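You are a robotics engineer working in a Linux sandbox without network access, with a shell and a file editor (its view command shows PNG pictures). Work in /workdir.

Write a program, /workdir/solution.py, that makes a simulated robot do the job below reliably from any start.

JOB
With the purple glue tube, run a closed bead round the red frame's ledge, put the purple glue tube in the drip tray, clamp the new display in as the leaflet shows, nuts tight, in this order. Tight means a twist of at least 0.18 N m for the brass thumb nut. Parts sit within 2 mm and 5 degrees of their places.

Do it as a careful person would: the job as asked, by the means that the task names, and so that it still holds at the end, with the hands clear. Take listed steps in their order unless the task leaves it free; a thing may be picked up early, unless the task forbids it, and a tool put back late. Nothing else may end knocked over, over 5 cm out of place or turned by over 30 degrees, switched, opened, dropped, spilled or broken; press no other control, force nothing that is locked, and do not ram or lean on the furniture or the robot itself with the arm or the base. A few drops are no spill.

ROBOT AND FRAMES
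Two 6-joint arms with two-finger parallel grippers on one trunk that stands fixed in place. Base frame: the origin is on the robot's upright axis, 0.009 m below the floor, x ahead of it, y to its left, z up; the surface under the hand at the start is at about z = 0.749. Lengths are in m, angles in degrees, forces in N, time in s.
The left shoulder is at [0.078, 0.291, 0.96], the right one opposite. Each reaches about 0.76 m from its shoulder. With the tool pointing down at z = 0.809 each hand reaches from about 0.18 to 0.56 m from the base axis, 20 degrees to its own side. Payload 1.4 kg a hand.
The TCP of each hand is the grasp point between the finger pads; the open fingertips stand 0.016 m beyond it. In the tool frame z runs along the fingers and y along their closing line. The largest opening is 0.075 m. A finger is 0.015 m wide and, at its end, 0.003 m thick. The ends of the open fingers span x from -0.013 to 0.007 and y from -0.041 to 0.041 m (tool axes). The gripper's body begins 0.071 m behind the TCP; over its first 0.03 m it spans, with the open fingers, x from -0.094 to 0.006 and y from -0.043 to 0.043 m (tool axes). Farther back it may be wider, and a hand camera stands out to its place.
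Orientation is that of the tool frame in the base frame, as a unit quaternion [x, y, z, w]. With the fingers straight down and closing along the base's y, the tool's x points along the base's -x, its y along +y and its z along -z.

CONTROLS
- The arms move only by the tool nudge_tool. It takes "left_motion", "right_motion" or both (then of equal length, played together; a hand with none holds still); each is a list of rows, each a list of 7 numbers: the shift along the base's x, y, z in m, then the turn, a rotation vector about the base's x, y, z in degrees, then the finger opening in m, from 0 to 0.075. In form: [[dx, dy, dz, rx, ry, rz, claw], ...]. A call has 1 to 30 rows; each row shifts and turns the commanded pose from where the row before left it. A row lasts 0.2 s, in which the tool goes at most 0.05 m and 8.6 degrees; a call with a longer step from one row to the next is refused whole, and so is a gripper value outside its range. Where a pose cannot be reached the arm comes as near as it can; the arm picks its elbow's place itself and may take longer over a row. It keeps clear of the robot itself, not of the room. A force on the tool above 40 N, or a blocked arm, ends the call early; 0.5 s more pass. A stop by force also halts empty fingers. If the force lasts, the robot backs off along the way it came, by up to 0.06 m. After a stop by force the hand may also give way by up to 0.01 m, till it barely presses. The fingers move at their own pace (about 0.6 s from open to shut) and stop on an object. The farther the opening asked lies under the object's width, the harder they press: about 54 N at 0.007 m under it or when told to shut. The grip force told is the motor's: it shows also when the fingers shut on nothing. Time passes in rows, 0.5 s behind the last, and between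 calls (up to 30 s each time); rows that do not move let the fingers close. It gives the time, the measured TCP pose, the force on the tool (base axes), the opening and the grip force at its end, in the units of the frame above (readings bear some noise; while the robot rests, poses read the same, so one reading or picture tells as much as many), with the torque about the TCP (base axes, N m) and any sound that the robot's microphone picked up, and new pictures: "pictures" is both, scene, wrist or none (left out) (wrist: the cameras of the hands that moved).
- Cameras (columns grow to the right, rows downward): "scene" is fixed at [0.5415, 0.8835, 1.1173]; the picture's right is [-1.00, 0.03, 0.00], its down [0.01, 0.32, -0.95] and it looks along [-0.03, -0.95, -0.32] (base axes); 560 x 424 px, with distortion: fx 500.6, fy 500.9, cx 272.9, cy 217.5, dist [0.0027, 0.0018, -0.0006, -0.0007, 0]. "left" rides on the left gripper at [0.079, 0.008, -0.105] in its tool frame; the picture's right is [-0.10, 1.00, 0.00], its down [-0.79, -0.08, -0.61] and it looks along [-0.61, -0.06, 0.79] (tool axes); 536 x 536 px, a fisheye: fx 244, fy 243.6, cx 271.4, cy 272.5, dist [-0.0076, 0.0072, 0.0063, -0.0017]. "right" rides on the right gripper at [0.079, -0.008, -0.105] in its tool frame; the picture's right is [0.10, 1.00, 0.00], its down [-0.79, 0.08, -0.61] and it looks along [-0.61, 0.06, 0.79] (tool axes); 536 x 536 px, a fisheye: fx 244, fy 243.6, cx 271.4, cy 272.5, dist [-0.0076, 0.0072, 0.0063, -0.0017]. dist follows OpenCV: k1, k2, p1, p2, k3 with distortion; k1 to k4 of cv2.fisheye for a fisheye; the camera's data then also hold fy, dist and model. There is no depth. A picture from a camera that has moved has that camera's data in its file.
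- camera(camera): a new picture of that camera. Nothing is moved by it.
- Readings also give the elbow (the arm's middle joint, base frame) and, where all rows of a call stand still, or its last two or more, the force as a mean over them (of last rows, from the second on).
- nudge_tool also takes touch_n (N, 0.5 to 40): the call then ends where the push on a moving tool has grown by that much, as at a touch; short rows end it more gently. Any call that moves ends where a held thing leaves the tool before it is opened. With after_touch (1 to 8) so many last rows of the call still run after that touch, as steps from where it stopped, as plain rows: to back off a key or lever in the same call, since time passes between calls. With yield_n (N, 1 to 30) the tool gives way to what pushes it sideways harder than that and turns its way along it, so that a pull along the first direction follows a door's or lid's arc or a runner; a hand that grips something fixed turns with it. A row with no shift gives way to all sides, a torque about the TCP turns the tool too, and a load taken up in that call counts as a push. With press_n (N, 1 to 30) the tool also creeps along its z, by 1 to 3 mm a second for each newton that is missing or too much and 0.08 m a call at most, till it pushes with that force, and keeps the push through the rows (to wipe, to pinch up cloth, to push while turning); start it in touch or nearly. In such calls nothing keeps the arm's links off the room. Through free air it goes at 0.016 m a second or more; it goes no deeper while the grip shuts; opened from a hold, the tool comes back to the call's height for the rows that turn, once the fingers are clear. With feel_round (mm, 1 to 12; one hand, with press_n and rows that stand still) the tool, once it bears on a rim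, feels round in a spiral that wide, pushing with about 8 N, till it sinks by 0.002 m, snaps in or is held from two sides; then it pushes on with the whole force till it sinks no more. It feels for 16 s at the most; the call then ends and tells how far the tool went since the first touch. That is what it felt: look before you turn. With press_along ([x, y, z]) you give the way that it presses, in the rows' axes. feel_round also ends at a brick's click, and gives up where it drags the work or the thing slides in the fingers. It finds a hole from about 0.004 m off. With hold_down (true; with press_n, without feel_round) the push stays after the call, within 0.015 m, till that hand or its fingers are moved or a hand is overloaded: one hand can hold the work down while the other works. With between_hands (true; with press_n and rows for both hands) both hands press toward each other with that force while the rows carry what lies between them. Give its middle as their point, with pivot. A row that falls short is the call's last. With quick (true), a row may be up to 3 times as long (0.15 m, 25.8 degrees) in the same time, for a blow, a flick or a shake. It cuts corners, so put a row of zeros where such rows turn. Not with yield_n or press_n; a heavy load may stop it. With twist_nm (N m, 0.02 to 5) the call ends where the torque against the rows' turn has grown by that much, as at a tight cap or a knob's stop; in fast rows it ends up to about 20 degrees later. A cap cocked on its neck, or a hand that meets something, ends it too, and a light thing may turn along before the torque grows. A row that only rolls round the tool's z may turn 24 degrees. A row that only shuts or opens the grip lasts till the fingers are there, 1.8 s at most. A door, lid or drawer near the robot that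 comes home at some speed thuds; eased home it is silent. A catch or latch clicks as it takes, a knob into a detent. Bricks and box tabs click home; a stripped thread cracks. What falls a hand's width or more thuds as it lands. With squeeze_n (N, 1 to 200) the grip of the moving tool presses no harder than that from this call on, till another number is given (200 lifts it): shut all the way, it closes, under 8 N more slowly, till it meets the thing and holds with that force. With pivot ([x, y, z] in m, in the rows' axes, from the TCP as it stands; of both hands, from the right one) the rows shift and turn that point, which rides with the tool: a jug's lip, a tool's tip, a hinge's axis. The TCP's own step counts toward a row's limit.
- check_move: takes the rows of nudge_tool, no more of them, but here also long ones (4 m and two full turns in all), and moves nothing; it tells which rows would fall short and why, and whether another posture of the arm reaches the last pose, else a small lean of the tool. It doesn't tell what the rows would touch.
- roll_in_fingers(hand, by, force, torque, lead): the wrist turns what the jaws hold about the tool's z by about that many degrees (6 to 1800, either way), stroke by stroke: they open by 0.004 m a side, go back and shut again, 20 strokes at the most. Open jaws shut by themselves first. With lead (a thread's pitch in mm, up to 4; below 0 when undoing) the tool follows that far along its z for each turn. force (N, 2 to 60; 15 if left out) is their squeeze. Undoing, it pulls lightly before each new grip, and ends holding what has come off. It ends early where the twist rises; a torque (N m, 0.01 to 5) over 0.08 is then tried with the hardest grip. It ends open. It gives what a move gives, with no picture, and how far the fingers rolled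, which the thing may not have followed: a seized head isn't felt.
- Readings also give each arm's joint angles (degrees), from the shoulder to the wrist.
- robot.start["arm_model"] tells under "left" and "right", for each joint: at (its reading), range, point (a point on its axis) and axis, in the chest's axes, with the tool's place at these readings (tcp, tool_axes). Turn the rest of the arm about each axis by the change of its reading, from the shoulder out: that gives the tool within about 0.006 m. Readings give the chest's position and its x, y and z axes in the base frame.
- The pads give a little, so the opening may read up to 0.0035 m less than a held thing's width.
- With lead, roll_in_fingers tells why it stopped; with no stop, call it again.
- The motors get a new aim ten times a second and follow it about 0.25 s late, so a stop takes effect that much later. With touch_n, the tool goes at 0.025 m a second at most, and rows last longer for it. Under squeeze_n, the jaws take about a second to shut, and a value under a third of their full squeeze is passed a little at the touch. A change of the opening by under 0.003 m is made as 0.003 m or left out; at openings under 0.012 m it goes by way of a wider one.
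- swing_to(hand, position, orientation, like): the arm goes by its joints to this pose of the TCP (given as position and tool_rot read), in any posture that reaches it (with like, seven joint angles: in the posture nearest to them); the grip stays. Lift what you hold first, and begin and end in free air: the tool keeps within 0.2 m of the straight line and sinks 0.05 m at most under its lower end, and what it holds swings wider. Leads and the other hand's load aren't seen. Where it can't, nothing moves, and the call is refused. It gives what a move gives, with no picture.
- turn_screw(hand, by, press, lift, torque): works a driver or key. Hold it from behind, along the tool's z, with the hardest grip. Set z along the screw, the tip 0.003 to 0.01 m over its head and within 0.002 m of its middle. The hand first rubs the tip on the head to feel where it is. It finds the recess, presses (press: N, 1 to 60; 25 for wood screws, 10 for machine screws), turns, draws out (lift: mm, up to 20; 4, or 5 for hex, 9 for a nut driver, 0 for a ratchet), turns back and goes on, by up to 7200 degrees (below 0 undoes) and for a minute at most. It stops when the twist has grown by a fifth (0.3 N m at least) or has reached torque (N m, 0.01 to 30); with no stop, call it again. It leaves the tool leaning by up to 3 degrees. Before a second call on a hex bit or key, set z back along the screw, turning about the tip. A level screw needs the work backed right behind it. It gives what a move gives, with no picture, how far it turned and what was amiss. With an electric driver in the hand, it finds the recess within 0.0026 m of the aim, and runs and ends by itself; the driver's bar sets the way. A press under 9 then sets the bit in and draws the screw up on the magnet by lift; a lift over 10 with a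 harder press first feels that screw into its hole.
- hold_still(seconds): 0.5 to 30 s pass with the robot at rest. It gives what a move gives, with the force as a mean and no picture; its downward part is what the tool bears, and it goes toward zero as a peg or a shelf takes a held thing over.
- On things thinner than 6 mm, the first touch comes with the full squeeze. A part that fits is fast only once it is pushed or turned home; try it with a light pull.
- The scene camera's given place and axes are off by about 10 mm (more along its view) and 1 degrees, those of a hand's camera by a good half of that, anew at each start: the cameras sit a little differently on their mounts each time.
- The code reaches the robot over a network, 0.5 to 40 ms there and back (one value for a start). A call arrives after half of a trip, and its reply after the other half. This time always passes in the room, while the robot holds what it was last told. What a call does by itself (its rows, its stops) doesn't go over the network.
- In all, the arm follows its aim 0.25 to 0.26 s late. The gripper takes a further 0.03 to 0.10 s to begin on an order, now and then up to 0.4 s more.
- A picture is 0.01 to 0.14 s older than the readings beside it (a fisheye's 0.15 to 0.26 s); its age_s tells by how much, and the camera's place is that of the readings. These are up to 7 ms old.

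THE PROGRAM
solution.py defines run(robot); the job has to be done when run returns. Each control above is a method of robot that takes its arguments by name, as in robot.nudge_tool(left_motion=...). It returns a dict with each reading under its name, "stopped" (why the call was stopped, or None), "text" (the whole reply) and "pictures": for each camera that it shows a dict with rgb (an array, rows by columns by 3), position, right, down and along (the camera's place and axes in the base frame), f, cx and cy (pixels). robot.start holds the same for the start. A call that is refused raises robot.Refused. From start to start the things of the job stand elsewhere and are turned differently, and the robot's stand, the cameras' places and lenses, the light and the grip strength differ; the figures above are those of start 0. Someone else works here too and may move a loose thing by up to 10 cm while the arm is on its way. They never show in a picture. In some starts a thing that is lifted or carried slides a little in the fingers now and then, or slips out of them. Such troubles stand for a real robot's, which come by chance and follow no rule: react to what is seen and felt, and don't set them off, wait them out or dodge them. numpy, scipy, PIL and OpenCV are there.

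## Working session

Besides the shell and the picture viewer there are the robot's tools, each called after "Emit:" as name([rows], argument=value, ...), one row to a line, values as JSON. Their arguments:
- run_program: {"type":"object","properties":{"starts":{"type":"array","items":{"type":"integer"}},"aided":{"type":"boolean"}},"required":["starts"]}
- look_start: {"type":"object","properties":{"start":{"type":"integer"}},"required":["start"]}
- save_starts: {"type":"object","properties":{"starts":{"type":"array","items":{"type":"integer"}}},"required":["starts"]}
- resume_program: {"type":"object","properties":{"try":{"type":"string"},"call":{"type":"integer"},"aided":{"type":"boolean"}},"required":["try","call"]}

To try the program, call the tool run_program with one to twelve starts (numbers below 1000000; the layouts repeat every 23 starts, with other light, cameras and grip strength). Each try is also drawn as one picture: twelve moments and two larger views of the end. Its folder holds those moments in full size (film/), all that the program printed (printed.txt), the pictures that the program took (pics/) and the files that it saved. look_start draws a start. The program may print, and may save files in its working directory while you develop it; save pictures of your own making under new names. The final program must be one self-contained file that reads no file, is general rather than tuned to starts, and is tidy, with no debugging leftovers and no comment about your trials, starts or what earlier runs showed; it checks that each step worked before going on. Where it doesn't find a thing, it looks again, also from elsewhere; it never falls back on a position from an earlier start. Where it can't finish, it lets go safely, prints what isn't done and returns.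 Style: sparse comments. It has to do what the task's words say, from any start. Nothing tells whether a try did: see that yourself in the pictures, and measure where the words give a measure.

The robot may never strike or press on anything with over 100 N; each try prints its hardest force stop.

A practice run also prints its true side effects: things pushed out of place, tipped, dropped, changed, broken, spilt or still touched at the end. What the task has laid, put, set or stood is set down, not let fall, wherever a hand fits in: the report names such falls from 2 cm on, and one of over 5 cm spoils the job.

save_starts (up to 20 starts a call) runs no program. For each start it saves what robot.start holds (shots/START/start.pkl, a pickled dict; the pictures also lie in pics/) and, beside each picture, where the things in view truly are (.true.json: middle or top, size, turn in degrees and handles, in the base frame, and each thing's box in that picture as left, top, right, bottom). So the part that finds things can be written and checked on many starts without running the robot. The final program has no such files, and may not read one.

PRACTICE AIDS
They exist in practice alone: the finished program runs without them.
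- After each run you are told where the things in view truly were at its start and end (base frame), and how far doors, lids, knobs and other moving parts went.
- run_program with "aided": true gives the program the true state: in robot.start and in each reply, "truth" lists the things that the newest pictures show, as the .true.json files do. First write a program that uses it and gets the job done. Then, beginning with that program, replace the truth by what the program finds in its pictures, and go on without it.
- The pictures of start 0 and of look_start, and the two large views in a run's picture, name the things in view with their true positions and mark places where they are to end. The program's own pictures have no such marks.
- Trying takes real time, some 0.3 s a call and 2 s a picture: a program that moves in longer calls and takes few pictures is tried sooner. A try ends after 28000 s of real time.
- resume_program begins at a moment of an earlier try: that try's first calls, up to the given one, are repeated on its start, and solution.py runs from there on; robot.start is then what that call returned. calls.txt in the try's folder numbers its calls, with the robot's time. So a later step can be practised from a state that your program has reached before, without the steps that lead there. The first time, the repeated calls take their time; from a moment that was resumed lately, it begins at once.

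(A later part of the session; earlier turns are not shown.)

```bash
cd /workdir; cat src/press.py src/tube.py src/parts.py src/scan.py src/things.py
```

```text
# --------------------------------------------------------------- the press

LEDGE_Z = 0.00593
TABLE_Z = -0.012
STUDS = np.array([[x, y, 0.035] for x, y in ((0.05, 0.066), (-0.05, -0.066), (0.05, -0.066), (-0.05, 0.066))])


def patch(xs, ys):
    return box(xs, ys, [LEDGE_Z / MM])[[3, 1, 0, 2]] * MM


BASE_EDGES = np.concatenate([
    loop(rounded(65.63, 111.45) * MM, np.array([-0.5, 0.65, -0.5]), drop=0.0009, spacing=0.0035),
    strand(np.array([[8.74, 87.74, 0], [0, 98.04, 0], [-8.74, 87.74, 0]]) * MM, None, -RED, spacing=0.0026)])
FRAME_EDGES = np.concatenate([
    loop(rounded(35.07, 77.89, 6.83, 7.94) * MM, RED, kind=RIDGE, spacing=0.0035),
    loop(patch((-28.84, 28.8), (-56.83, -9.15)), LIGHT, spacing=0.0026),
    strand(patch((14.14, 27.55), (-70.21, -57.34))[[1, 2, 3, 0]], None, LIGHT, spacing=0.003),
    strand(patch((-28.5, -10.58), (3.6, 31.47))[[2, 3, 0, 1]], None, LIGHT, spacing=0.0026)])
PRESS_EDGES = np.concatenate([BASE_EDGES, FRAME_EDGES])


def stud_edges(eye, above=0.005, studs=STUDS):
    pin = np.r_[circle(2.95, 3, count=16), circle(2.95, 34, count=16), circle(2.1, 35, count=16)] * MM
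    edges = np.concatenate([outline(pin + stud * [1, 1, 0], eye, LIGHT, kind=EITHER) for stud in studs])
    return edges[edges["at"][:, 2] > above]


# ---------------------------------------------------------------- the tube

def ovals(*rows):
    return np.concatenate([circle(1, z) * [a, b, 1] for z, a, b in rows]) * MM


TUBE_RING = (47.84, 14.37, 13.27)
TUBE_NOZZLE = ovals((5.3, 1.4, 1.4), (14.37, 2.86, 2.86))
TUBE_SHOULDER = ovals((22.46, 11.0, 11.0), (24.17, 13.07, 12.91), TUBE_RING)
TUBE_WAIST = ovals(TUBE_RING, (78.4, 17.7, 10.95))
TUBE_TAIL = ovals((78.4, 17.7, 10.95), (117, 21, 6), (153, 23, 1))
TUBE_SOLIDS = [ovals((0, 1, 1), (22, 4, 4)), TUBE_SHOULDER, TUBE_WAIST, TUBE_TAIL]


def tube_edges(eye):
    nozzle = outline(TUBE_NOZZLE, eye, LIGHT, spacing=0.001)
    shoulder = outline(TUBE_SHOULDER, eye, LIGHT, spacing=0.0015)
    waist = outline(TUBE_WAIST, eye, GREEN)
    beside = abs(shoulder["at"] @ unit(np.cross(Z, eye))) > 0.0045
    return np.concatenate([nozzle[nozzle["at"][:, 2] < 0.0125], shoulder[beside & (shoulder["at"][:, 2] < 0.045)],
                           waist[abs(waist["at"][:, 2] - 0.063) < 0.013],
                           toward(loop(ovals(TUBE_RING), LIGHT, kind=RIDGE, spacing=0.0015), eye, 0.4)])


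def tube_outline(eye):
    edges = outline(np.r_[TUBE_WAIST, TUBE_TAIL], eye, LIGHT, kind=EITHER, spacing=0.003)
    return edges[edges["at"][:, 2] > 0.056]


# --------------------------------------------------------------- the parts

def drum(*rows, centre=(0, 0)):
    return np.concatenate([circle(radius, z, centre) for z, radius in rows]) * MM


ORANGE = np.array([0.8, -0.3, -0.5])
BRASS = np.array([0.9, -0.1, -0.8])
DISPLAY_SOLID = np.r_[rounded(34, 76.5, 0, 8), rounded(34, 76.5, 3, 8)] * MM
DISPLAY_EDGES = np.concatenate([
    loop(rounded(33.86, 76.43, 3, 7.94) * MM, LIGHT, drop=0.0025, spacing=0.003),
    loop(np.array([[11, 57.86, 3], [0, 70.56, 3], [-11, 57.86, 3]]) * MM, -RED)])
PAD_SOLID = box((-28, 28), (-72, 72), (0, 8)) * MM
PAD_EDGES = loop(rounded(27.83, 71.83, 8) * MM, -ORANGE, drop=0.0075, spacing=0.003)
SHEET = box((-62, 62), (-84, 84), (0, 8)) * MM
KNOB = drum((17.6, 12.1), (19.6, 14.8), (32.4, 14.8), (34.4, 13))
SHEET_EDGES = np.concatenate([loop(rounded(61.9, 83.8, 8) * MM, LIGHT, kind=EITHER, drop=0.0075, spacing=0.003),
                              *(loop(circle(0.00386, 0.008, stud), LIGHT, kind=EITHER) for stud in STUDS)])
NUT_SOLID = drum((3.7, 12.2), (4.7, 12.55), (13, 12.55), (14, 12.25))


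def plate_edges(eye):
    return np.concatenate([SHEET_EDGES, outline(KNOB, eye, LIGHT)])


def nut_edges(eye):
    return np.concatenate([outline(NUT_SOLID, eye, -BRASS, spacing=0.0015),
                           loop(circle(0.0029, 0.014), BRASS, spacing=0.001)])


TRAY_EDGES = loop(rounded(109.8, 42.3, 17, 12) * MM, np.array([-0.7, 0.85, -0.5]), spacing=0.005)
STAND_FOOT = drum((0, 35), (4, 35))
STAND_CUP = drum((5, 19.5), (62, 19.5))


def stand_edges(eye):
    cup = outline(STAND_CUP, eye, GREEN, spacing=0.003)
    return np.concatenate([outline(STAND_FOOT, eye, GREEN, spacing=0.003), cup[abs(cup["at"][:, 2] - 0.045) < 0.016],
                           loop(circle(0.017, 0.062), LIGHT, spacing=0.003)])


# ----------------------------------------------------- searching the bench

CELL = 0.003
BENCH = np.stack(np.meshgrid(np.arange(0.14, 0.86, CELL), np.arange(-0.7, 0.64, CELL), [0.0], indexing="ij"), -1)[:, :, 0]


def sharpness(view, points):
    rays = view.pose[:3, 3] - points
    return np.maximum(rays[..., 2], 0.02) / norm(rays, axis=-1) ** 3


def slopes(views, height):
    """Colour gradient over the bench at one height, blended from all views."""
    total, weights = 0, 1e-3
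    points = BENCH + Z * height
    for view in views:
        uv = view.pixel(points)
        colour = view.sample(view.rgb, uv)
        weight = (cv2.erode(view.sees(uv).astype(np.uint8), None) * sharpness(view, points) ** 2).astype(np.float32)
        total += np.stack([cv2.Sobel(colour, -1, 0, 1), cv2.Sobel(colour, -1, 1, 0)]) * weight[..., None]
        weights += weight[..., None]
    return total / weights / 8


def scan(views, edges, height, yaws, count):
    """The level poses at that height where a model's edges show best."""
    edges = edges(Z) if callable(edges) else edges
    edges = edges[edges["kind"] != RIDGE]
    edges = edges[::max(1, len(edges) // 70)]
    rows, cols, rim = *BENCH.shape[:2], 60

    @functools.cache
    def field(level):
        return slopes(views, height + level * 0.008)

    @functools.cache
    def response(level, tint, either, sector):
        down, right = field(level) if either else field(level) @ np.float32(tint)[:, None]
        c, s = math.cos(sector * np.pi / 12), math.sin(sector * np.pi / 12)
        across, along = down * c + right * s, norm(right * c - down * s, axis=2)
        across = norm(across, axis=2) if either else across[..., 0]
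        return np.pad(cv2.dilate(np.maximum(across - along, 0) / (abs(across) + 1.5), None), rim)

    scores = np.zeros((len(yaws), rows, cols), np.float32)
    for score, yaw in zip(scores, yaws):
        for edge in shifted(edges, pose(axes=rot(Z * yaw))):
            i, j = np.round(edge["at"][:2] / CELL).astype(int) + rim
            sector = round(math.atan2(edge["out"][1], edge["out"][0]) * 12 / np.pi) % 24
            score += response(round(edge["at"][2] / 0.008), tuple(edge["tint"]), edge["kind"] == EITHER, sector)[i:i + rows, j:j + cols]
        score[:] = cv2.blur(score, (3, 3))
    seeds = []
    for _ in range(count):
        k, i, j = np.unravel_index(scores.argmax(), scores.shape)
        seeds.append(pose(BENCH[i, j] + Z * height, rot(Z * yaws[k])))
        scan.last.append(scores[k, i, j] / len(edges))  #DEV
        scores[abs(wrap(yaws - yaws[k])) < rad(25), max(i - 5, 0):i + 6, max(j - 5, 0):j + 6] = 0
    return seeds
scan.last = []  #DEV


def nearest(views, T, size, count=6):
    """The views that show most of a thing at T, and largest."""
    points = apply(T, circle(size, 0.01, count=8))
    worth = [(view.sees(view.pixel(points)) * sharpness(view, points) ** 0.5).sum() for view in views]
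    return [views[k] for k in np.argsort(worth)[:-count - 1:-1]]


def relief(views, table):
    """Points over the mat that show one vivid colour of their own from all sides."""
    grid = BENCH[::3, ::3]

    def tones(height):
        pixels = [view.pixel(grid + Z * (table + height)) for view in views]
        return np.ma.stack([np.ma.array(np.log(view.sample(view.rgb, uv) + 25), mask=np.dstack([~view.sees(uv)] * 3))
                            for view, uv in zip(views, pixels)])

    flat = tones(0)
    cast = np.ma.median(flat - np.ma.median(flat, 0), (1, 2), keepdims=True)
    ground = np.ma.median(flat - cast, 0)
    mat = ndimage.binary_opening((ground[..., 1] - ground[..., ::2].max(2) > 0.08).filled(False))
    green = np.ma.median(ground[mat], 0)
    mat = cv2.fillConvexPoly(mat.astype(np.uint8), cv2.convexHull(np.argwhere(mat.T)), 1)
    mat = ndimage.binary_erosion(mat, iterations=6, border_value=1)
    found = []
    for height in (0.03, 0.045, 0.06):
        layer = tones(height) - cast
        usual = np.ma.median(layer, 0)
        alike = (((layer - usual).std(3) < 0.09).mean(0) > 0.7) & (layer.count(0)[..., 0] >= 3)
        own = ((usual - green).std(2) > 0.11) & (usual.std(2) > 0.15)
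        found.append(grid[mat & (alike & own).filled(False)] + Z * (table + height))
    return np.concatenate(found)


# ---------------------------------------------------- the things of the job

NEARBY = 0.005 * np.array([0 * X, X, -X, Y, -Y])


def level(T):
    return pose(T[:3, 3], rot(Z * math.atan2(T[1, 0], T[0, 0])))


def blocks(*rows):
    """Rounded upright boxes from rows of (x, y, half x, half y, corner radius, bottom, top) in mm."""
    return np.array([[x, y, (low + high) / 2, a - r, b - r, (high - low) / 2, r] for x, y, a, b, r, low, high in rows]) * MM


def pinch(azimuth, tilt, clear):
    """Tool pose whose fingertips end clear above a thing's underside."""
    height = clear + 0.007 * math.cos(tilt) + 0.006 * abs(math.sin(tilt))
    return pose(Z * height, facing(azimuth, tilt)) @ pose(-0.009 * Z)


class Thing:
    """A thing of the job: how it looks, what room it takes and how it is held."""

    period, rest, size, sure = 180, 0.0, 0.05, 0.6
    spread, play, wobble = (6, 6, 8, 6, 6, 4), (2, 2, 2, 2, 2, 2), 0.0
    spots, tint = np.zeros((0, 3)), LIGHT
    squeeze, gape, weight = 12, OPEN, 0.0

    def __init__(self, T=None):
        self.pose, self.lost = T, T is None

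    @property
    def centre(self):
        return apply(self.pose, self.blocks[0, :3])

    def distance(self, points):
        p = abs(apply(inv(self.pose), points)[:, None] - self.blocks[:, :3]) - self.blocks[:, 3:6]
        side = norm(np.maximum(p[..., :2], 0), axis=2) + np.minimum(p[..., :2].max(2), 0) - self.blocks[:, 6]
        outside = np.hypot(np.maximum(side, 0), np.maximum(p[..., 2], 0))
        return (outside + np.minimum(np.maximum(side, p[..., 2]), 0)).min()

    def coloured(self, views, T):
        shares = [np.zeros(0)]
        for view in views if len(self.spots) else []:
            uv = view.pixel(apply(T, self.spots))
            colour = view.sample(view.rgb, uv)[view.sees(uv)]
            shares.append(colour @ self.tint / (colour.mean(1) + 10))
        shares = np.concatenate(shares)
        self.shares = shares  #DEV
        return (shares < 0.15).sum() <= 0.25 * len(shares)

    def upright(self, T):
        return level(T) if T[2, 2] > math.cos(rad(self.wobble)) else T

    def match(self, views, guess, spread=None, reaches=(8, 4, 2), prior=None):
        fit = Fit(views, self.edges, guess, spread or self.spread, reaches, prior)
        fit.good = fit.support > self.sure and fit.count > 15 and self.coloured(views, fit.pose)
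        return fit

    def seeds(self, views, height, count):
        return scan(views, self.edges, height, rad(np.arange(0, self.period, 5)), count)

    def candidates(self, views, height, count=10):
        fits = [self.match(nearest(views, T @ pose(self.blocks[0, :3]), self.size), T) for T in self.seeds(views, height, count)]
        return sorted((fit for fit in fits if fit.good), key=lambda fit: -fit.support * fit.count ** 0.25)

    def grasps(self):
        return [((tilt / 40) ** 2, pinch(rad(azimuth), rad(tilt), self.clear)) for azimuth in self.azimuths for tilt in self.tilts]

    def approach(self, grasp, distance):
        return moved(self.pose @ grasp, Z * distance)

    def held(self, tool):
        hold = inv(tool) @ self.pose
        middle = apply(hold, Z * inv(hold)[2, 3])
        return moved(hold, -Y * middle[1])


class Press(Thing):
    name, period, rest, sure = "press", 360, -TABLE_Z, 0.8
    spread = (20, 20, 30, 6, 6, 5)
    edges = PRESS_EDGES
    blocks = blocks((0, 0, 66, 112, 0, -12, 0), (0, 0, 36, 78, 8, 0, 6), *((x, y, 3, 3, 3, 0, 35) for x, y, _ in STUDS / MM))


class Tray(Thing):
    name = "drip tray"
    edges = TRAY_EDGES
    blocks = blocks((0, 0, 110, 42, 0, 0, 4), *((107 * s, 0, 3, 42, 0, 0, 18) for s in (1, -1)),
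                    *((0, 40 * s, 110, 3, 0, 0, 18) for s in (1, -1)))


class Stand(Thing):
    name, period, size, sure = "glue stand", 1, 0.03, 0.33
    spread = (6, 6, 2, 0.1, 0.1, 1)
    edges = staticmethod(stand_edges)
    blocks = blocks((0, 0, 20, 20, 20, 0, 62), (0, 0, 35, 35, 35, 0, 5))


class Tube(Thing):
    name, size, sure, lift = "glue tube", 0.02, 0.45, 0.075
    width, squeeze, weight = 0.018, 8, 0.4
    spread, play = (5, 5, 5, 4, 4, 20), (4, 4, 3, 3, 3, 1)
    solids = TUBE_SOLIDS
    blocks = blocks((0, 0, 21, 12, 10, 22, 153), (0, 0, 3, 3, 3, 0, 22))
    spots, tint = np.outer([0.06, 0.07, 0.08, 0.09, 0.1], Z), np.array([0.5, -1, 0.5])
    LYING = pose((0, 0.076, 0.019), rot(X * rad(96)))
    sheathed = True

    def edges(self, eye):
        edges = np.concatenate([tube_outline(eye), tube_edges(eye)])
        return edges[edges["at"][:, 2] > 0.056 * self.sheathed]

    def seeds(self, views, height, count):
        if self.sheathed:
            stands = scan(views, stand_edges, height, np.zeros(1), 2)
            return [T @ pose(Z * 0.012, rot(Z * yaw)) for T in stands for yaw in rad([0, 45, 90, 135])]
        edges = outline(apply(self.LYING, np.concatenate(TUBE_SOLIDS[1:])), Z, LIGHT, kind=EITHER)
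        return [T @ self.LYING for T in scan(views, edges, height, rad(np.arange(0, 360, 5)), count)]

    def grasps(self):
        turns = (-30, -15, 0, 15, 30) if self.sheathed else range(-90, 90, 15)
        return [(((tilt - 55) / 20) ** 2 + abs(turn) / 20, pose(Z * 0.095, facing(rad(side + turn), rad(tilt))))
                for side in (0, 180) for turn in turns for tilt in (45, 55, 65, 75, 90)]

    def approach(self, grasp, distance):
        T = self.pose @ grasp
        return moved(T, -1.6 * distance * unit(T[:3, 2] * [1, 1, 0.3]) if self.sheathed else Z * distance)

    def held(self, tool):
        hold = super().held(tool)
        return hold @ pose(axes=rot(Z * self.sheathed * wrap(math.atan2(-hold[1, 0], hold[1, 1]), np.pi)))


class Display(Thing):
    name, period, rest = "display", 360, 0.012
    edges, solids = DISPLAY_EDGES, [DISPLAY_SOLID]
    blocks = blocks((0, 0, 34, 76.5, 8, 0, 3))
    spots, tint = circle(0.002, 0.003, (0, 0.062), 4), RED
    width, weight, clear, lift = 0.068, 0.6, -0.001, 0.03
    azimuths, tilts, turns = (-90, 90), range(-15, 46, 5), (0,)


class Pad(Thing):
    name, rest = "rubber pad", 0.012
    edges, solids = PAD_EDGES, [PAD_SOLID]
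    blocks = blocks((0, 0, 28, 72, 0, 0, 8))
    spots, tint = rounded(0.02, 0.064, 0.008), ORANGE
    width, squeeze, weight, clear, lift = 0.056, 10, 0.7, 0.002, 0.03
    azimuths, tilts, turns = (-90, 90), range(-15, 46, 5), (0, 180)


class Plate(Thing):
    name, rest, size, sure = "press plate", 0.012, 0.06, 0.55
    edges, solids = staticmethod(plate_edges), [SHEET, KNOB]
    blocks = blocks((0, 0, 62, 84, 0, 0, 8), (0, 0, 15, 15, 15, 8, 35))
    width, squeeze, gape, weight, clear, lift = 0.03, 40, 0.06, 2.5, 0.014, 0.035
    azimuths, tilts, turns = range(0, 360, 10), range(0, 56, 5), (0, 180)


class Nut(Thing):
    name, period, size, sure = "thumb nut", 1, 0.01, 0.42
    spread, play, wobble = (6, 6, 6, 10, 10, 0.01), (2, 2, 2, 0.5, 0.5, 0.01), 6
    edges, solids = staticmethod(nut_edges), [NUT_SOLID]
    blocks = blocks((0, 0, 13, 13, 13, 0, 14))
    spots, tint = circle(0.008, 0.014, count=8), BRASS
    width, gape, weight, clear, lift = 0.025, 0.042, 0.5, 0.003, 0.03
    azimuths, tilts, turns = range(0, 360, 15), (0, 10, 20, 30, 40, 46, 50, 53), range(0, 360, 15)
    stud = None
```

```bash
cd /workdir; cat src/plan.py src/look.py
```

```text
# --------------------------------------------------------- keeping in the clear

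def studded(solids, spacing):
    """Points about that far apart on the edges and across the faces of convex solids."""
    points = []
    for solid in solids:
        a, b = solid[ConvexHull(solid).simplices[:, [[0, 1], [1, 2], [2, 0]]].reshape(-1, 2).T]
        points.append(np.linspace(a, b, 25).reshape(-1, 3))
    points = np.concatenate([*solids, *points])
    return points[np.unique(np.round(points / spacing), axis=0, return_index=True)[1]]


@functools.cache
def hand_points(opening):
    solids = gripper_solids(opening) + [np.r_[np.eye(3), -np.eye(3)] * 0.018 + [0.088, 0, -0.117]]
    fine = studded(solids, 0.005)
    return np.r_[studded(solids, 0.018), fine[fine[:, 2] > -0.01]]


def balls(arm, q):
    """The arm as spheres: rows of centre and radius."""
    (shoulder, elbow, wrist, knuckle), T = arm.chain.links(q)
    hand = apply(T, np.array([[-44, 0, -125], [-44, 0, -75], [-15, 0, -30], [0, 0, 0], [35, 0, -117], [88, 0, -117]]) * MM)
    centres = np.r_[np.linspace(shoulder, elbow, 5), np.linspace(elbow, wrist, 5)[1:], [knuckle], hand]
    return np.c_[centres, np.array([55, 45, 45, 45, 55, 45, 45, 45, 50, 50, 40, 62, 45, 30, 15, 22]) * MM]


def apart(a, b):
    return (cdist(a[:, :3], b[:, :3]) - a[:, 3:] - b[:, 3]).min()


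class Trunk(Thing):
    blocks = blocks((20, 0, 95, 400, 0, 800, 905), (0, 0, 45, 45, 45, 0, 1600), (60, 300, 55, 55, 55, 800, 1000), (60, -300, 55, 55, 55, 800, 1000))


def strain(q):
    """Cost of a posture: a stretched elbow is hard to steer finely, and joints need room to their stops."""
    return (max(0, -deg(q[2]) - 25) / 20) ** 2 + 4 * np.exp(-deg(np.minimum(q - Chain.LOW, Chain.HIGH - q)) / 4).sum()


class Bench:
    """The two arms, what is known of the things, and safe ways among them."""

    def __init__(self, robot):
        self.arms = [Arm(robot, side) for side in ("left", "right")]
        self.trunk = Trunk(np.eye(4))
        self.press, self.tray, self.stand = Press(), Tray(), Stand()
        self.tube, self.display, self.pad, self.plate = Tube(), Display(), Pad(), Plate()
        self.nuts = [Nut() for _ in STUDS]
        self.things = [self.press, self.stand, self.tube, self.tray, self.display, self.pad, self.plate, *self.nuts]
        self.table = 0.74
        self.floor = self.table + 0.175
        self.posts = np.zeros((0, 3))

    def other(self, arm):
        return self.arms[arm is self.arms[0]]

    def room(self, points, *ignored):
        """The least distance from the points to the things on the bench."""
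        low, high = points.min(0) - 0.17, points.max(0) + 0.17
        near = [thing for thing in self.things if not thing.lost and thing not in ignored
                and ((low < thing.centre) & (thing.centre < high)).all()]
        return min([0.04, *(thing.distance(points) for thing in near)])

    def cost(self, arm, T, opening, *ignored):
        """How awkward a working pose is; infinite where the hand cannot be."""
        q = arm.solve(T)
        if q is None or self.trunk.distance(balls(arm, q)[8:, :3]) < 0.06:
            return np.inf
        points = apply(T, hand_points(opening))
        room = self.room(points, *ignored)
        tips = hand_points(opening)[:, 2] > 0
        if room < 0 or points[tips, 2].min() < self.table - 0.005:
            return np.inf
        room = min(room, points[~tips, 2].min() - self.table)
        crowd = (cdist(self.posts[:, :2], points[points[:, 2] < self.table + 0.13, :2]) < 0.025).any(0).sum()
        return strain(q) + (0.006 / (room + 0.002)) ** 2 + min(3, crowd / 20) if room > 0 else np.inf

    def bulk(self, arm):
        load = [apply(arm.load.hold, studded(arm.load.solids, 0.012))] if arm.load else []
        return np.concatenate([hand_points(round(arm.opening, 2)), *load])

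    def leeway(self, arm, q, bulk):
        """Room to spare for an arm that passes through a posture."""
        points, other = apply(arm.place(q), bulk), self.other(arm)
        return min(self.room(points, arm.load), points[:, 2].min() - self.floor,
                   self.trunk.distance(balls(arm, q)[8:, :3]) - 0.05, apart(balls(arm, q), balls(other, other.q)) - 0.02)

    def route(self, arm, goal):
        """The lowest way to a posture that keeps clear: up, across and down."""
        bulk, ends = self.bulk(arm), [arm.tool, arm.place(goal)]
        wanted = min(0.018, *(self.leeway(arm, q, bulk) - 0.002 for q in (arm.q, goal)))
        best = -np.inf, None

        def raised(T, level):
            rise = max(0, level - T[2, 3])
            inward = unit((arm.chain.foot - T[:3, 3]) * [1, 1, 0])
            options = (arm.solve(moved(T, rise * (Z + pull * inward))) for pull in (0, 0.3, 0.6, 1))
            return min((q for q in options if q is not None), key=lambda q: max(strain(q), 2), default=None)

        for level in min(T[2, 3] for T in ends) + np.array([0, 0.025, 0.05, 0.08, 0.12, 0.17, 0.23]):
            stops = [arm.q, *(raised(T, level) for T in ends if level > T[2, 3] + 0.005), goal]
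            if any(q is None for q in stops):
                continue
            path = np.concatenate([np.linspace(a, b, 2 + int(abs(b - a).max() / rad(2.5))) for a, b in zip(stops, stops[1:])])
            places = np.array([arm.place(q)[:3, 3] for q in path])
            needed = np.minimum(0.018, wanted + 0.3 * cdist(places, places[[0, -1]]).min(1))
            spare = min(self.leeway(arm, q, bulk) - need for q, need in zip(path, needed))
            if spare > best[0]:
                best = spare, stops[1:]
            if spare >= 0:
                break
        return best

    def travel(self, arm, T):
        goal, other = arm.reach(T), self.other(arm)
        spare, stops = self.route(arm, goal)
        if (spare < 0 or apart(balls(arm, goal), balls(other, other.q)) < 0.03) and not other.load and not self.parked(other):
            self.run(other, self.route(other, other.reach(self.berth(other))))
            spare, stops = self.route(arm, goal)
        self.run(arm, (spare, stops))

    def run(self, arm, route):
        spare, stops = route
        spare < 0 and print(f"   route {arm.side} spare {spare * 1000:.0f}")  #DEV
        if spare < -0.012:
            raise Setback(f"no clear way for the {arm.side} arm")
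        arm.local = arm.local * math.exp(-abs(stops[-1] - arm.q).max() / rad(30))
        for q in stops:
            arm.trace([q], speed=0.5 if arm.load else 0.9)

    def berth(self, arm, azimuth=35, radius=0.25, tilt=10):
        azimuth = rad(azimuth) * np.sign(arm.chain.foot[1])
        return pose(arm.chain.foot + rot(Z * azimuth) @ [radius, 0, 0.04], facing(azimuth, rad(tilt)))

    def parked(self, arm):
        return norm(gap(arm.tool, self.berth(arm))[:3]) < 0.04

    def park(self, arm):
        if not self.parked(arm):
            self.travel(arm, self.berth(arm))

    def rise(self, arm, height, speed=0.04):
        """Go straight up, or as straight as the arm's reach allows."""
        inward = unit((arm.chain.foot - arm.tool[:3, 3]) * [1, 1, 0])
        goals = [moved(arm.tool, height * (Z + pull * inward)) for pull in (0, 0.15, 0.4, 1)]
        path = next(([q for q in map(arm.solve, line(arm.tool, T, 0.2 * speed)) if q is not None]
                     for T in goals if arm.solve(T) is not None), None)
        arm.trace(path or [arm.q - (JOINTS == 1) * height / 0.45], free=False)

    def vantage(self, arm, target, distance, eyes=(), steep=50):
        """Bring a hand's camera to where it sees the target from another side than the given eyes."""
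        other, bulk, options = self.other(arm), self.bulk(arm), []
        before = unit(np.reshape(eyes, (-1, 3)) - target)
        for turn, tilt, low, aside, scale in itertools.product(range(-80, 81, 20), range(0, 81, 16), (10, -8), (0, 30, -30), (1, 1.25, 1.55, 2)):
            axes = facing(arm.bearing(target) + rad(turn), rad(tilt))
            back = -axes @ rot(X * rad(aside)) @ rot(Y * rad(low)) @ Z
            T = pose(target + back * distance * scale - axes @ arm.mount[:3, 3], axes)
            q = arm.solve(T)
            if q is not None:
                alike = max((before @ back) ** 2, default=0)
                slope = ((deg(math.asin(back[2])) - steep) / 30) ** 2
                options.append((2 * scale + 3 * alike + slope + strain(q) / 3 + abs(aside) / 100 + abs(q - arm.q).max() / 4, q, T))
        screen = apply(other.tool, hand_points(round(other.opening, 2)))
        for _, q, T in sorted(options, key=first):
            sight = np.linspace(apply(T, arm.mount[:3, 3]), target, 30)[:-4]
            if (self.leeway(arm, q, bulk) > 0.025 and cdist(sight, screen).min() > 0.014
                    and apart(np.c_[sight, np.zeros(len(sight))], balls(other, other.q)[:11]) > 0.01
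                    and self.room(sight, self.tube) > 0.002):
                route = self.route(arm, q)
                if route[0] >= 0:
                    return self.run(arm, route)
        raise Setback(f"the {arm.side} camera finds no place to look from")


# ------------------------------------------------------------ finding things

class Lookout(Bench):
    """Finds the things and keeps both arms calibrated on the press."""

    SURVEY = [(20, 0.25, 10), (15, 0.47, 25), (-12, 0.5, 30), (-40, 0.48, 25), (-55, 0.3, 5), (-15, 0.25, 5)]

    def __init__(self, robot):
        super().__init__(robot)
        self.frame = np.eye(4)
        self.fitted = []

    def look(self, arm):
        other = self.other(arm)
        joints = balls(other, other.q)[[4, 8, 10], :3]
        cube = box(*[(-0.035, 0.035)] * 3)
        view = arm.look().without(other.tool, gripper_solids(other.opening))
        return view.without(np.eye(4), [np.r_[a + cube, b + cube] for a, b in zip(joints, joints[1:])])

    def unloaded(self, view):
        for thing in filter(None, (arm.load for arm in self.arms)):
            view = view.without(thing.pose, [solid for solid in thing.solids if solid is not SHEET])
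        return view

    def survey(self, arm):
        views = []
        for place in self.SURVEY:
            self.travel(arm, self.berth(arm, *place))
            views.append(self.unloaded(self.look(arm)))
        return views

    def glances(self, arm, target, distance, count, eyes=(), steep=50):
        views = []
        for _ in range(count):
            self.vantage(arm, target, distance, [*eyes, *(view.pose[:3, 3] for view in views)], steep)
            views.append(self.unloaded(self.look(arm)))
        return views

    def take_stock(self):
        for arm in self.arms:
            self.park(arm)
        everything = []
        for arm in self.arms:
            views = self.survey(arm)
            self.calibrate(arm, views)
            views += self.glances(arm, self.press.centre, 0.24, 3)
            self.calibrate(arm, views[-3:])
            self.park(arm)
            for view in views:
                view.pose = arm.place(view.q) @ arm.mount
            everything += views
        for thing in self.things[1:]:
            self.spot(thing, everything, [thing.rest])
        self.posts = relief(everything, self.table)
        for thing in (self.display, self.pad, self.tray, self.stand):
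            if not thing.lost:
                self.posts = self.posts[norm(self.posts - thing.centre, axis=1) > 0.15]
        if self.tube.lost:
            self.search(self.tube)
        self.floor = self.table + 0.006

    def calibrate(self, arm, views):
        seen = [(view, fits[0]) for view in views if (fits := self.press.candidates([view], self.table - TABLE_Z, 2))]
        seen = [(view, fit) for view, fit in seen if fit.count > 150]
        if self.press.lost and seen:
            T = max((fit for _, fit in seen), key=lambda fit: fit.count).pose
            self.press.pose, self.press.lost = level(T), False
            self.table = T[2, 3] + TABLE_Z
        arm.sightings += [sighting(view, fit, 0.0005, rad(0.08)) for view, fit in seen]
        if not arm.sightings:
            raise Setback("the press with the red frame is not in sight")
        arm.calibrate(self.press.pose)

    def spot(self, thing, views, heights):
        rivals = [other for other in self.things if type(other) is type(thing) and other is not thing and not other.lost]
        for height in heights:
            for fit in thing.candidates(views, self.table + height):
                if all(norm(gap(fit.pose, other.pose)[:2]) > 0.015 for other in rivals):
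                    thing.pose, thing.lost = thing.upright(fit.pose), False
                    DEV.tell(self, "spot", thing, fit)  #DEV
                    return True
        return False

    def search(self, thing):
        """Look for a thing round its last place, then all over the bench."""
        heights = sorted({thing.rest, 0.0, 0.012, 0.024, 0.036}, key=lambda height: height != thing.rest)
        free = [arm for arm in self.arms if not arm.load]
        if thing.pose is not None:
            target = np.r_[thing.centre[:2], self.table + 0.03]
            arm = min(self.arms, key=lambda arm: norm(target - arm.chain.foot) + 0.2 * (arm not in free))
            with contextlib.suppress(Setback):
                if self.spot(thing, self.glances(arm, target, 0.27, 4), heights):
                    return
        if not self.spot(thing, [view for arm in free for view in self.survey(arm)], heights):
            raise Setback(f"the {thing.name} is not in sight")

    def refit(self, thing, views, spread=None):
        fits = [thing.match(views, moved(thing.pose, shift), spread, prior=thing.pose) for shift in NEARBY]
        fit = max(fits, key=lambda fit: fit.count)
        DEV.tell(self, "refit", thing, fit)  #DEV
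        if not fit.good:
            thing.lost = True
            raise Setback(f"the {thing.name} is not where it was")
        thing.pose = thing.upright(fit.pose)

    def marks(self, eye):
        """The edges of the press as it now looks."""
        parts = [BASE_EDGES, shifted(FRAME_EDGES[(FRAME_EDGES["kind"] == RIDGE) | (not self.fitted)], self.frame)]
        for thing in self.fitted[1:]:
            T = inv(self.press.pose) @ thing.pose
            parts.append(shifted(PAD_EDGES if thing is self.pad else thing.edges(apply(inv(T), eye)), T))
        bare = [stud for k, stud in enumerate(STUDS) if all(nut.stud != k for nut in self.nuts)]
        if bare:
            parts.append(stud_edges(eye, 0.026 if self.plate in self.fitted else 0.005, bare))
        return np.concatenate(parts)

    def anchor(self, arm):
        """A picture whose camera pose, and with it the hand's, is set right by the press."""
        view = self.look(arm)
        clear = self.unloaded(view)
        for shift in NEARBY:
            fit = Fit([clear], self.marks, moved(self.press.pose, shift), (5, 5, 5, 1, 1, 1), (6, 3, 2), self.press.pose)
            if fit.support > 0.55 and fit.count > 50:
                before = arm.tool  #DEV
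                if fit.count > 150 and all(abs(q - arm.q).max() > rad(15) for q, _, _ in arm.sightings):
                    arm.sightings.append(sighting(view, fit, 0.0005, rad(0.08)))
                    arm.calibrate(self.press.pose)
                arm.pin(sighting(view, fit), self.press.pose)
                view.pose = arm.tool @ arm.mount
                DEV.say(f"anchor {arm.side} {fit.count} {fit.support:.2f}", gap(before, arm.tool)[:3] / MM); arm.log[-1] += (view.pose,)  #DEV
                return view
        DEV.say(f"NO anchor {arm.side} {fit.count} {fit.support:.2f}")  #DEV
        return view

    def follow_frame(self, views):
        """The frame lies loose between its guides."""
        views = [self.unloaded(view) for view in views]
        fit = Fit(views, FRAME_EDGES, self.press.pose @ self.frame, (0.7, 0.7, 0.01, 0.01, 0.01, 0.4), (4, 2))
        if fit.support > 0.6 and fit.count > 30:
            self.frame = inv(self.press.pose) @ fit.pose
        DEV.say(f"frame {fit.count} {fit.support:.2f}", gap(np.eye(4), self.frame)[[0, 1, 5]] * [1000, 1000, 57.3])  #DEV

    def measure(self, arm):
        """See with both cameras how the held thing sits in the hand."""
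        thing = arm.load
        views = [self.anchor(arm), self.anchor(self.other(arm))]
        fit = thing.match(views, arm.tool @ thing.hold, thing.play, (6, 3, 2))
        if fit.support < 0.8:
            swings = [pose(axes=rot(Y * angle)) for angle in rad([-20, -12, -5, 5, 12, 20])]
            starts = [arm.tool @ slide @ thing.hold for slide in (*swings, *map(pose, NEARBY[1:, [0, 2, 1]]))]
            fit = max([fit, *(thing.match(views, T, thing.play, (10, 5, 3, 2)) for T in starts)], key=lambda each: each.count + 4 * (each is fit))
        DEV.tell(self, "measure", thing, fit, arm.tool @ thing.hold)  #DEV
        if not fit.good:
            raise Setback(f"the {thing.name} cannot be made out in the hand")
        thing.pose, thing.hold = fit.pose, inv(arm.tool) @ fit.pose
        if not self.fitted:
            self.follow_frame(views)
        return views
```

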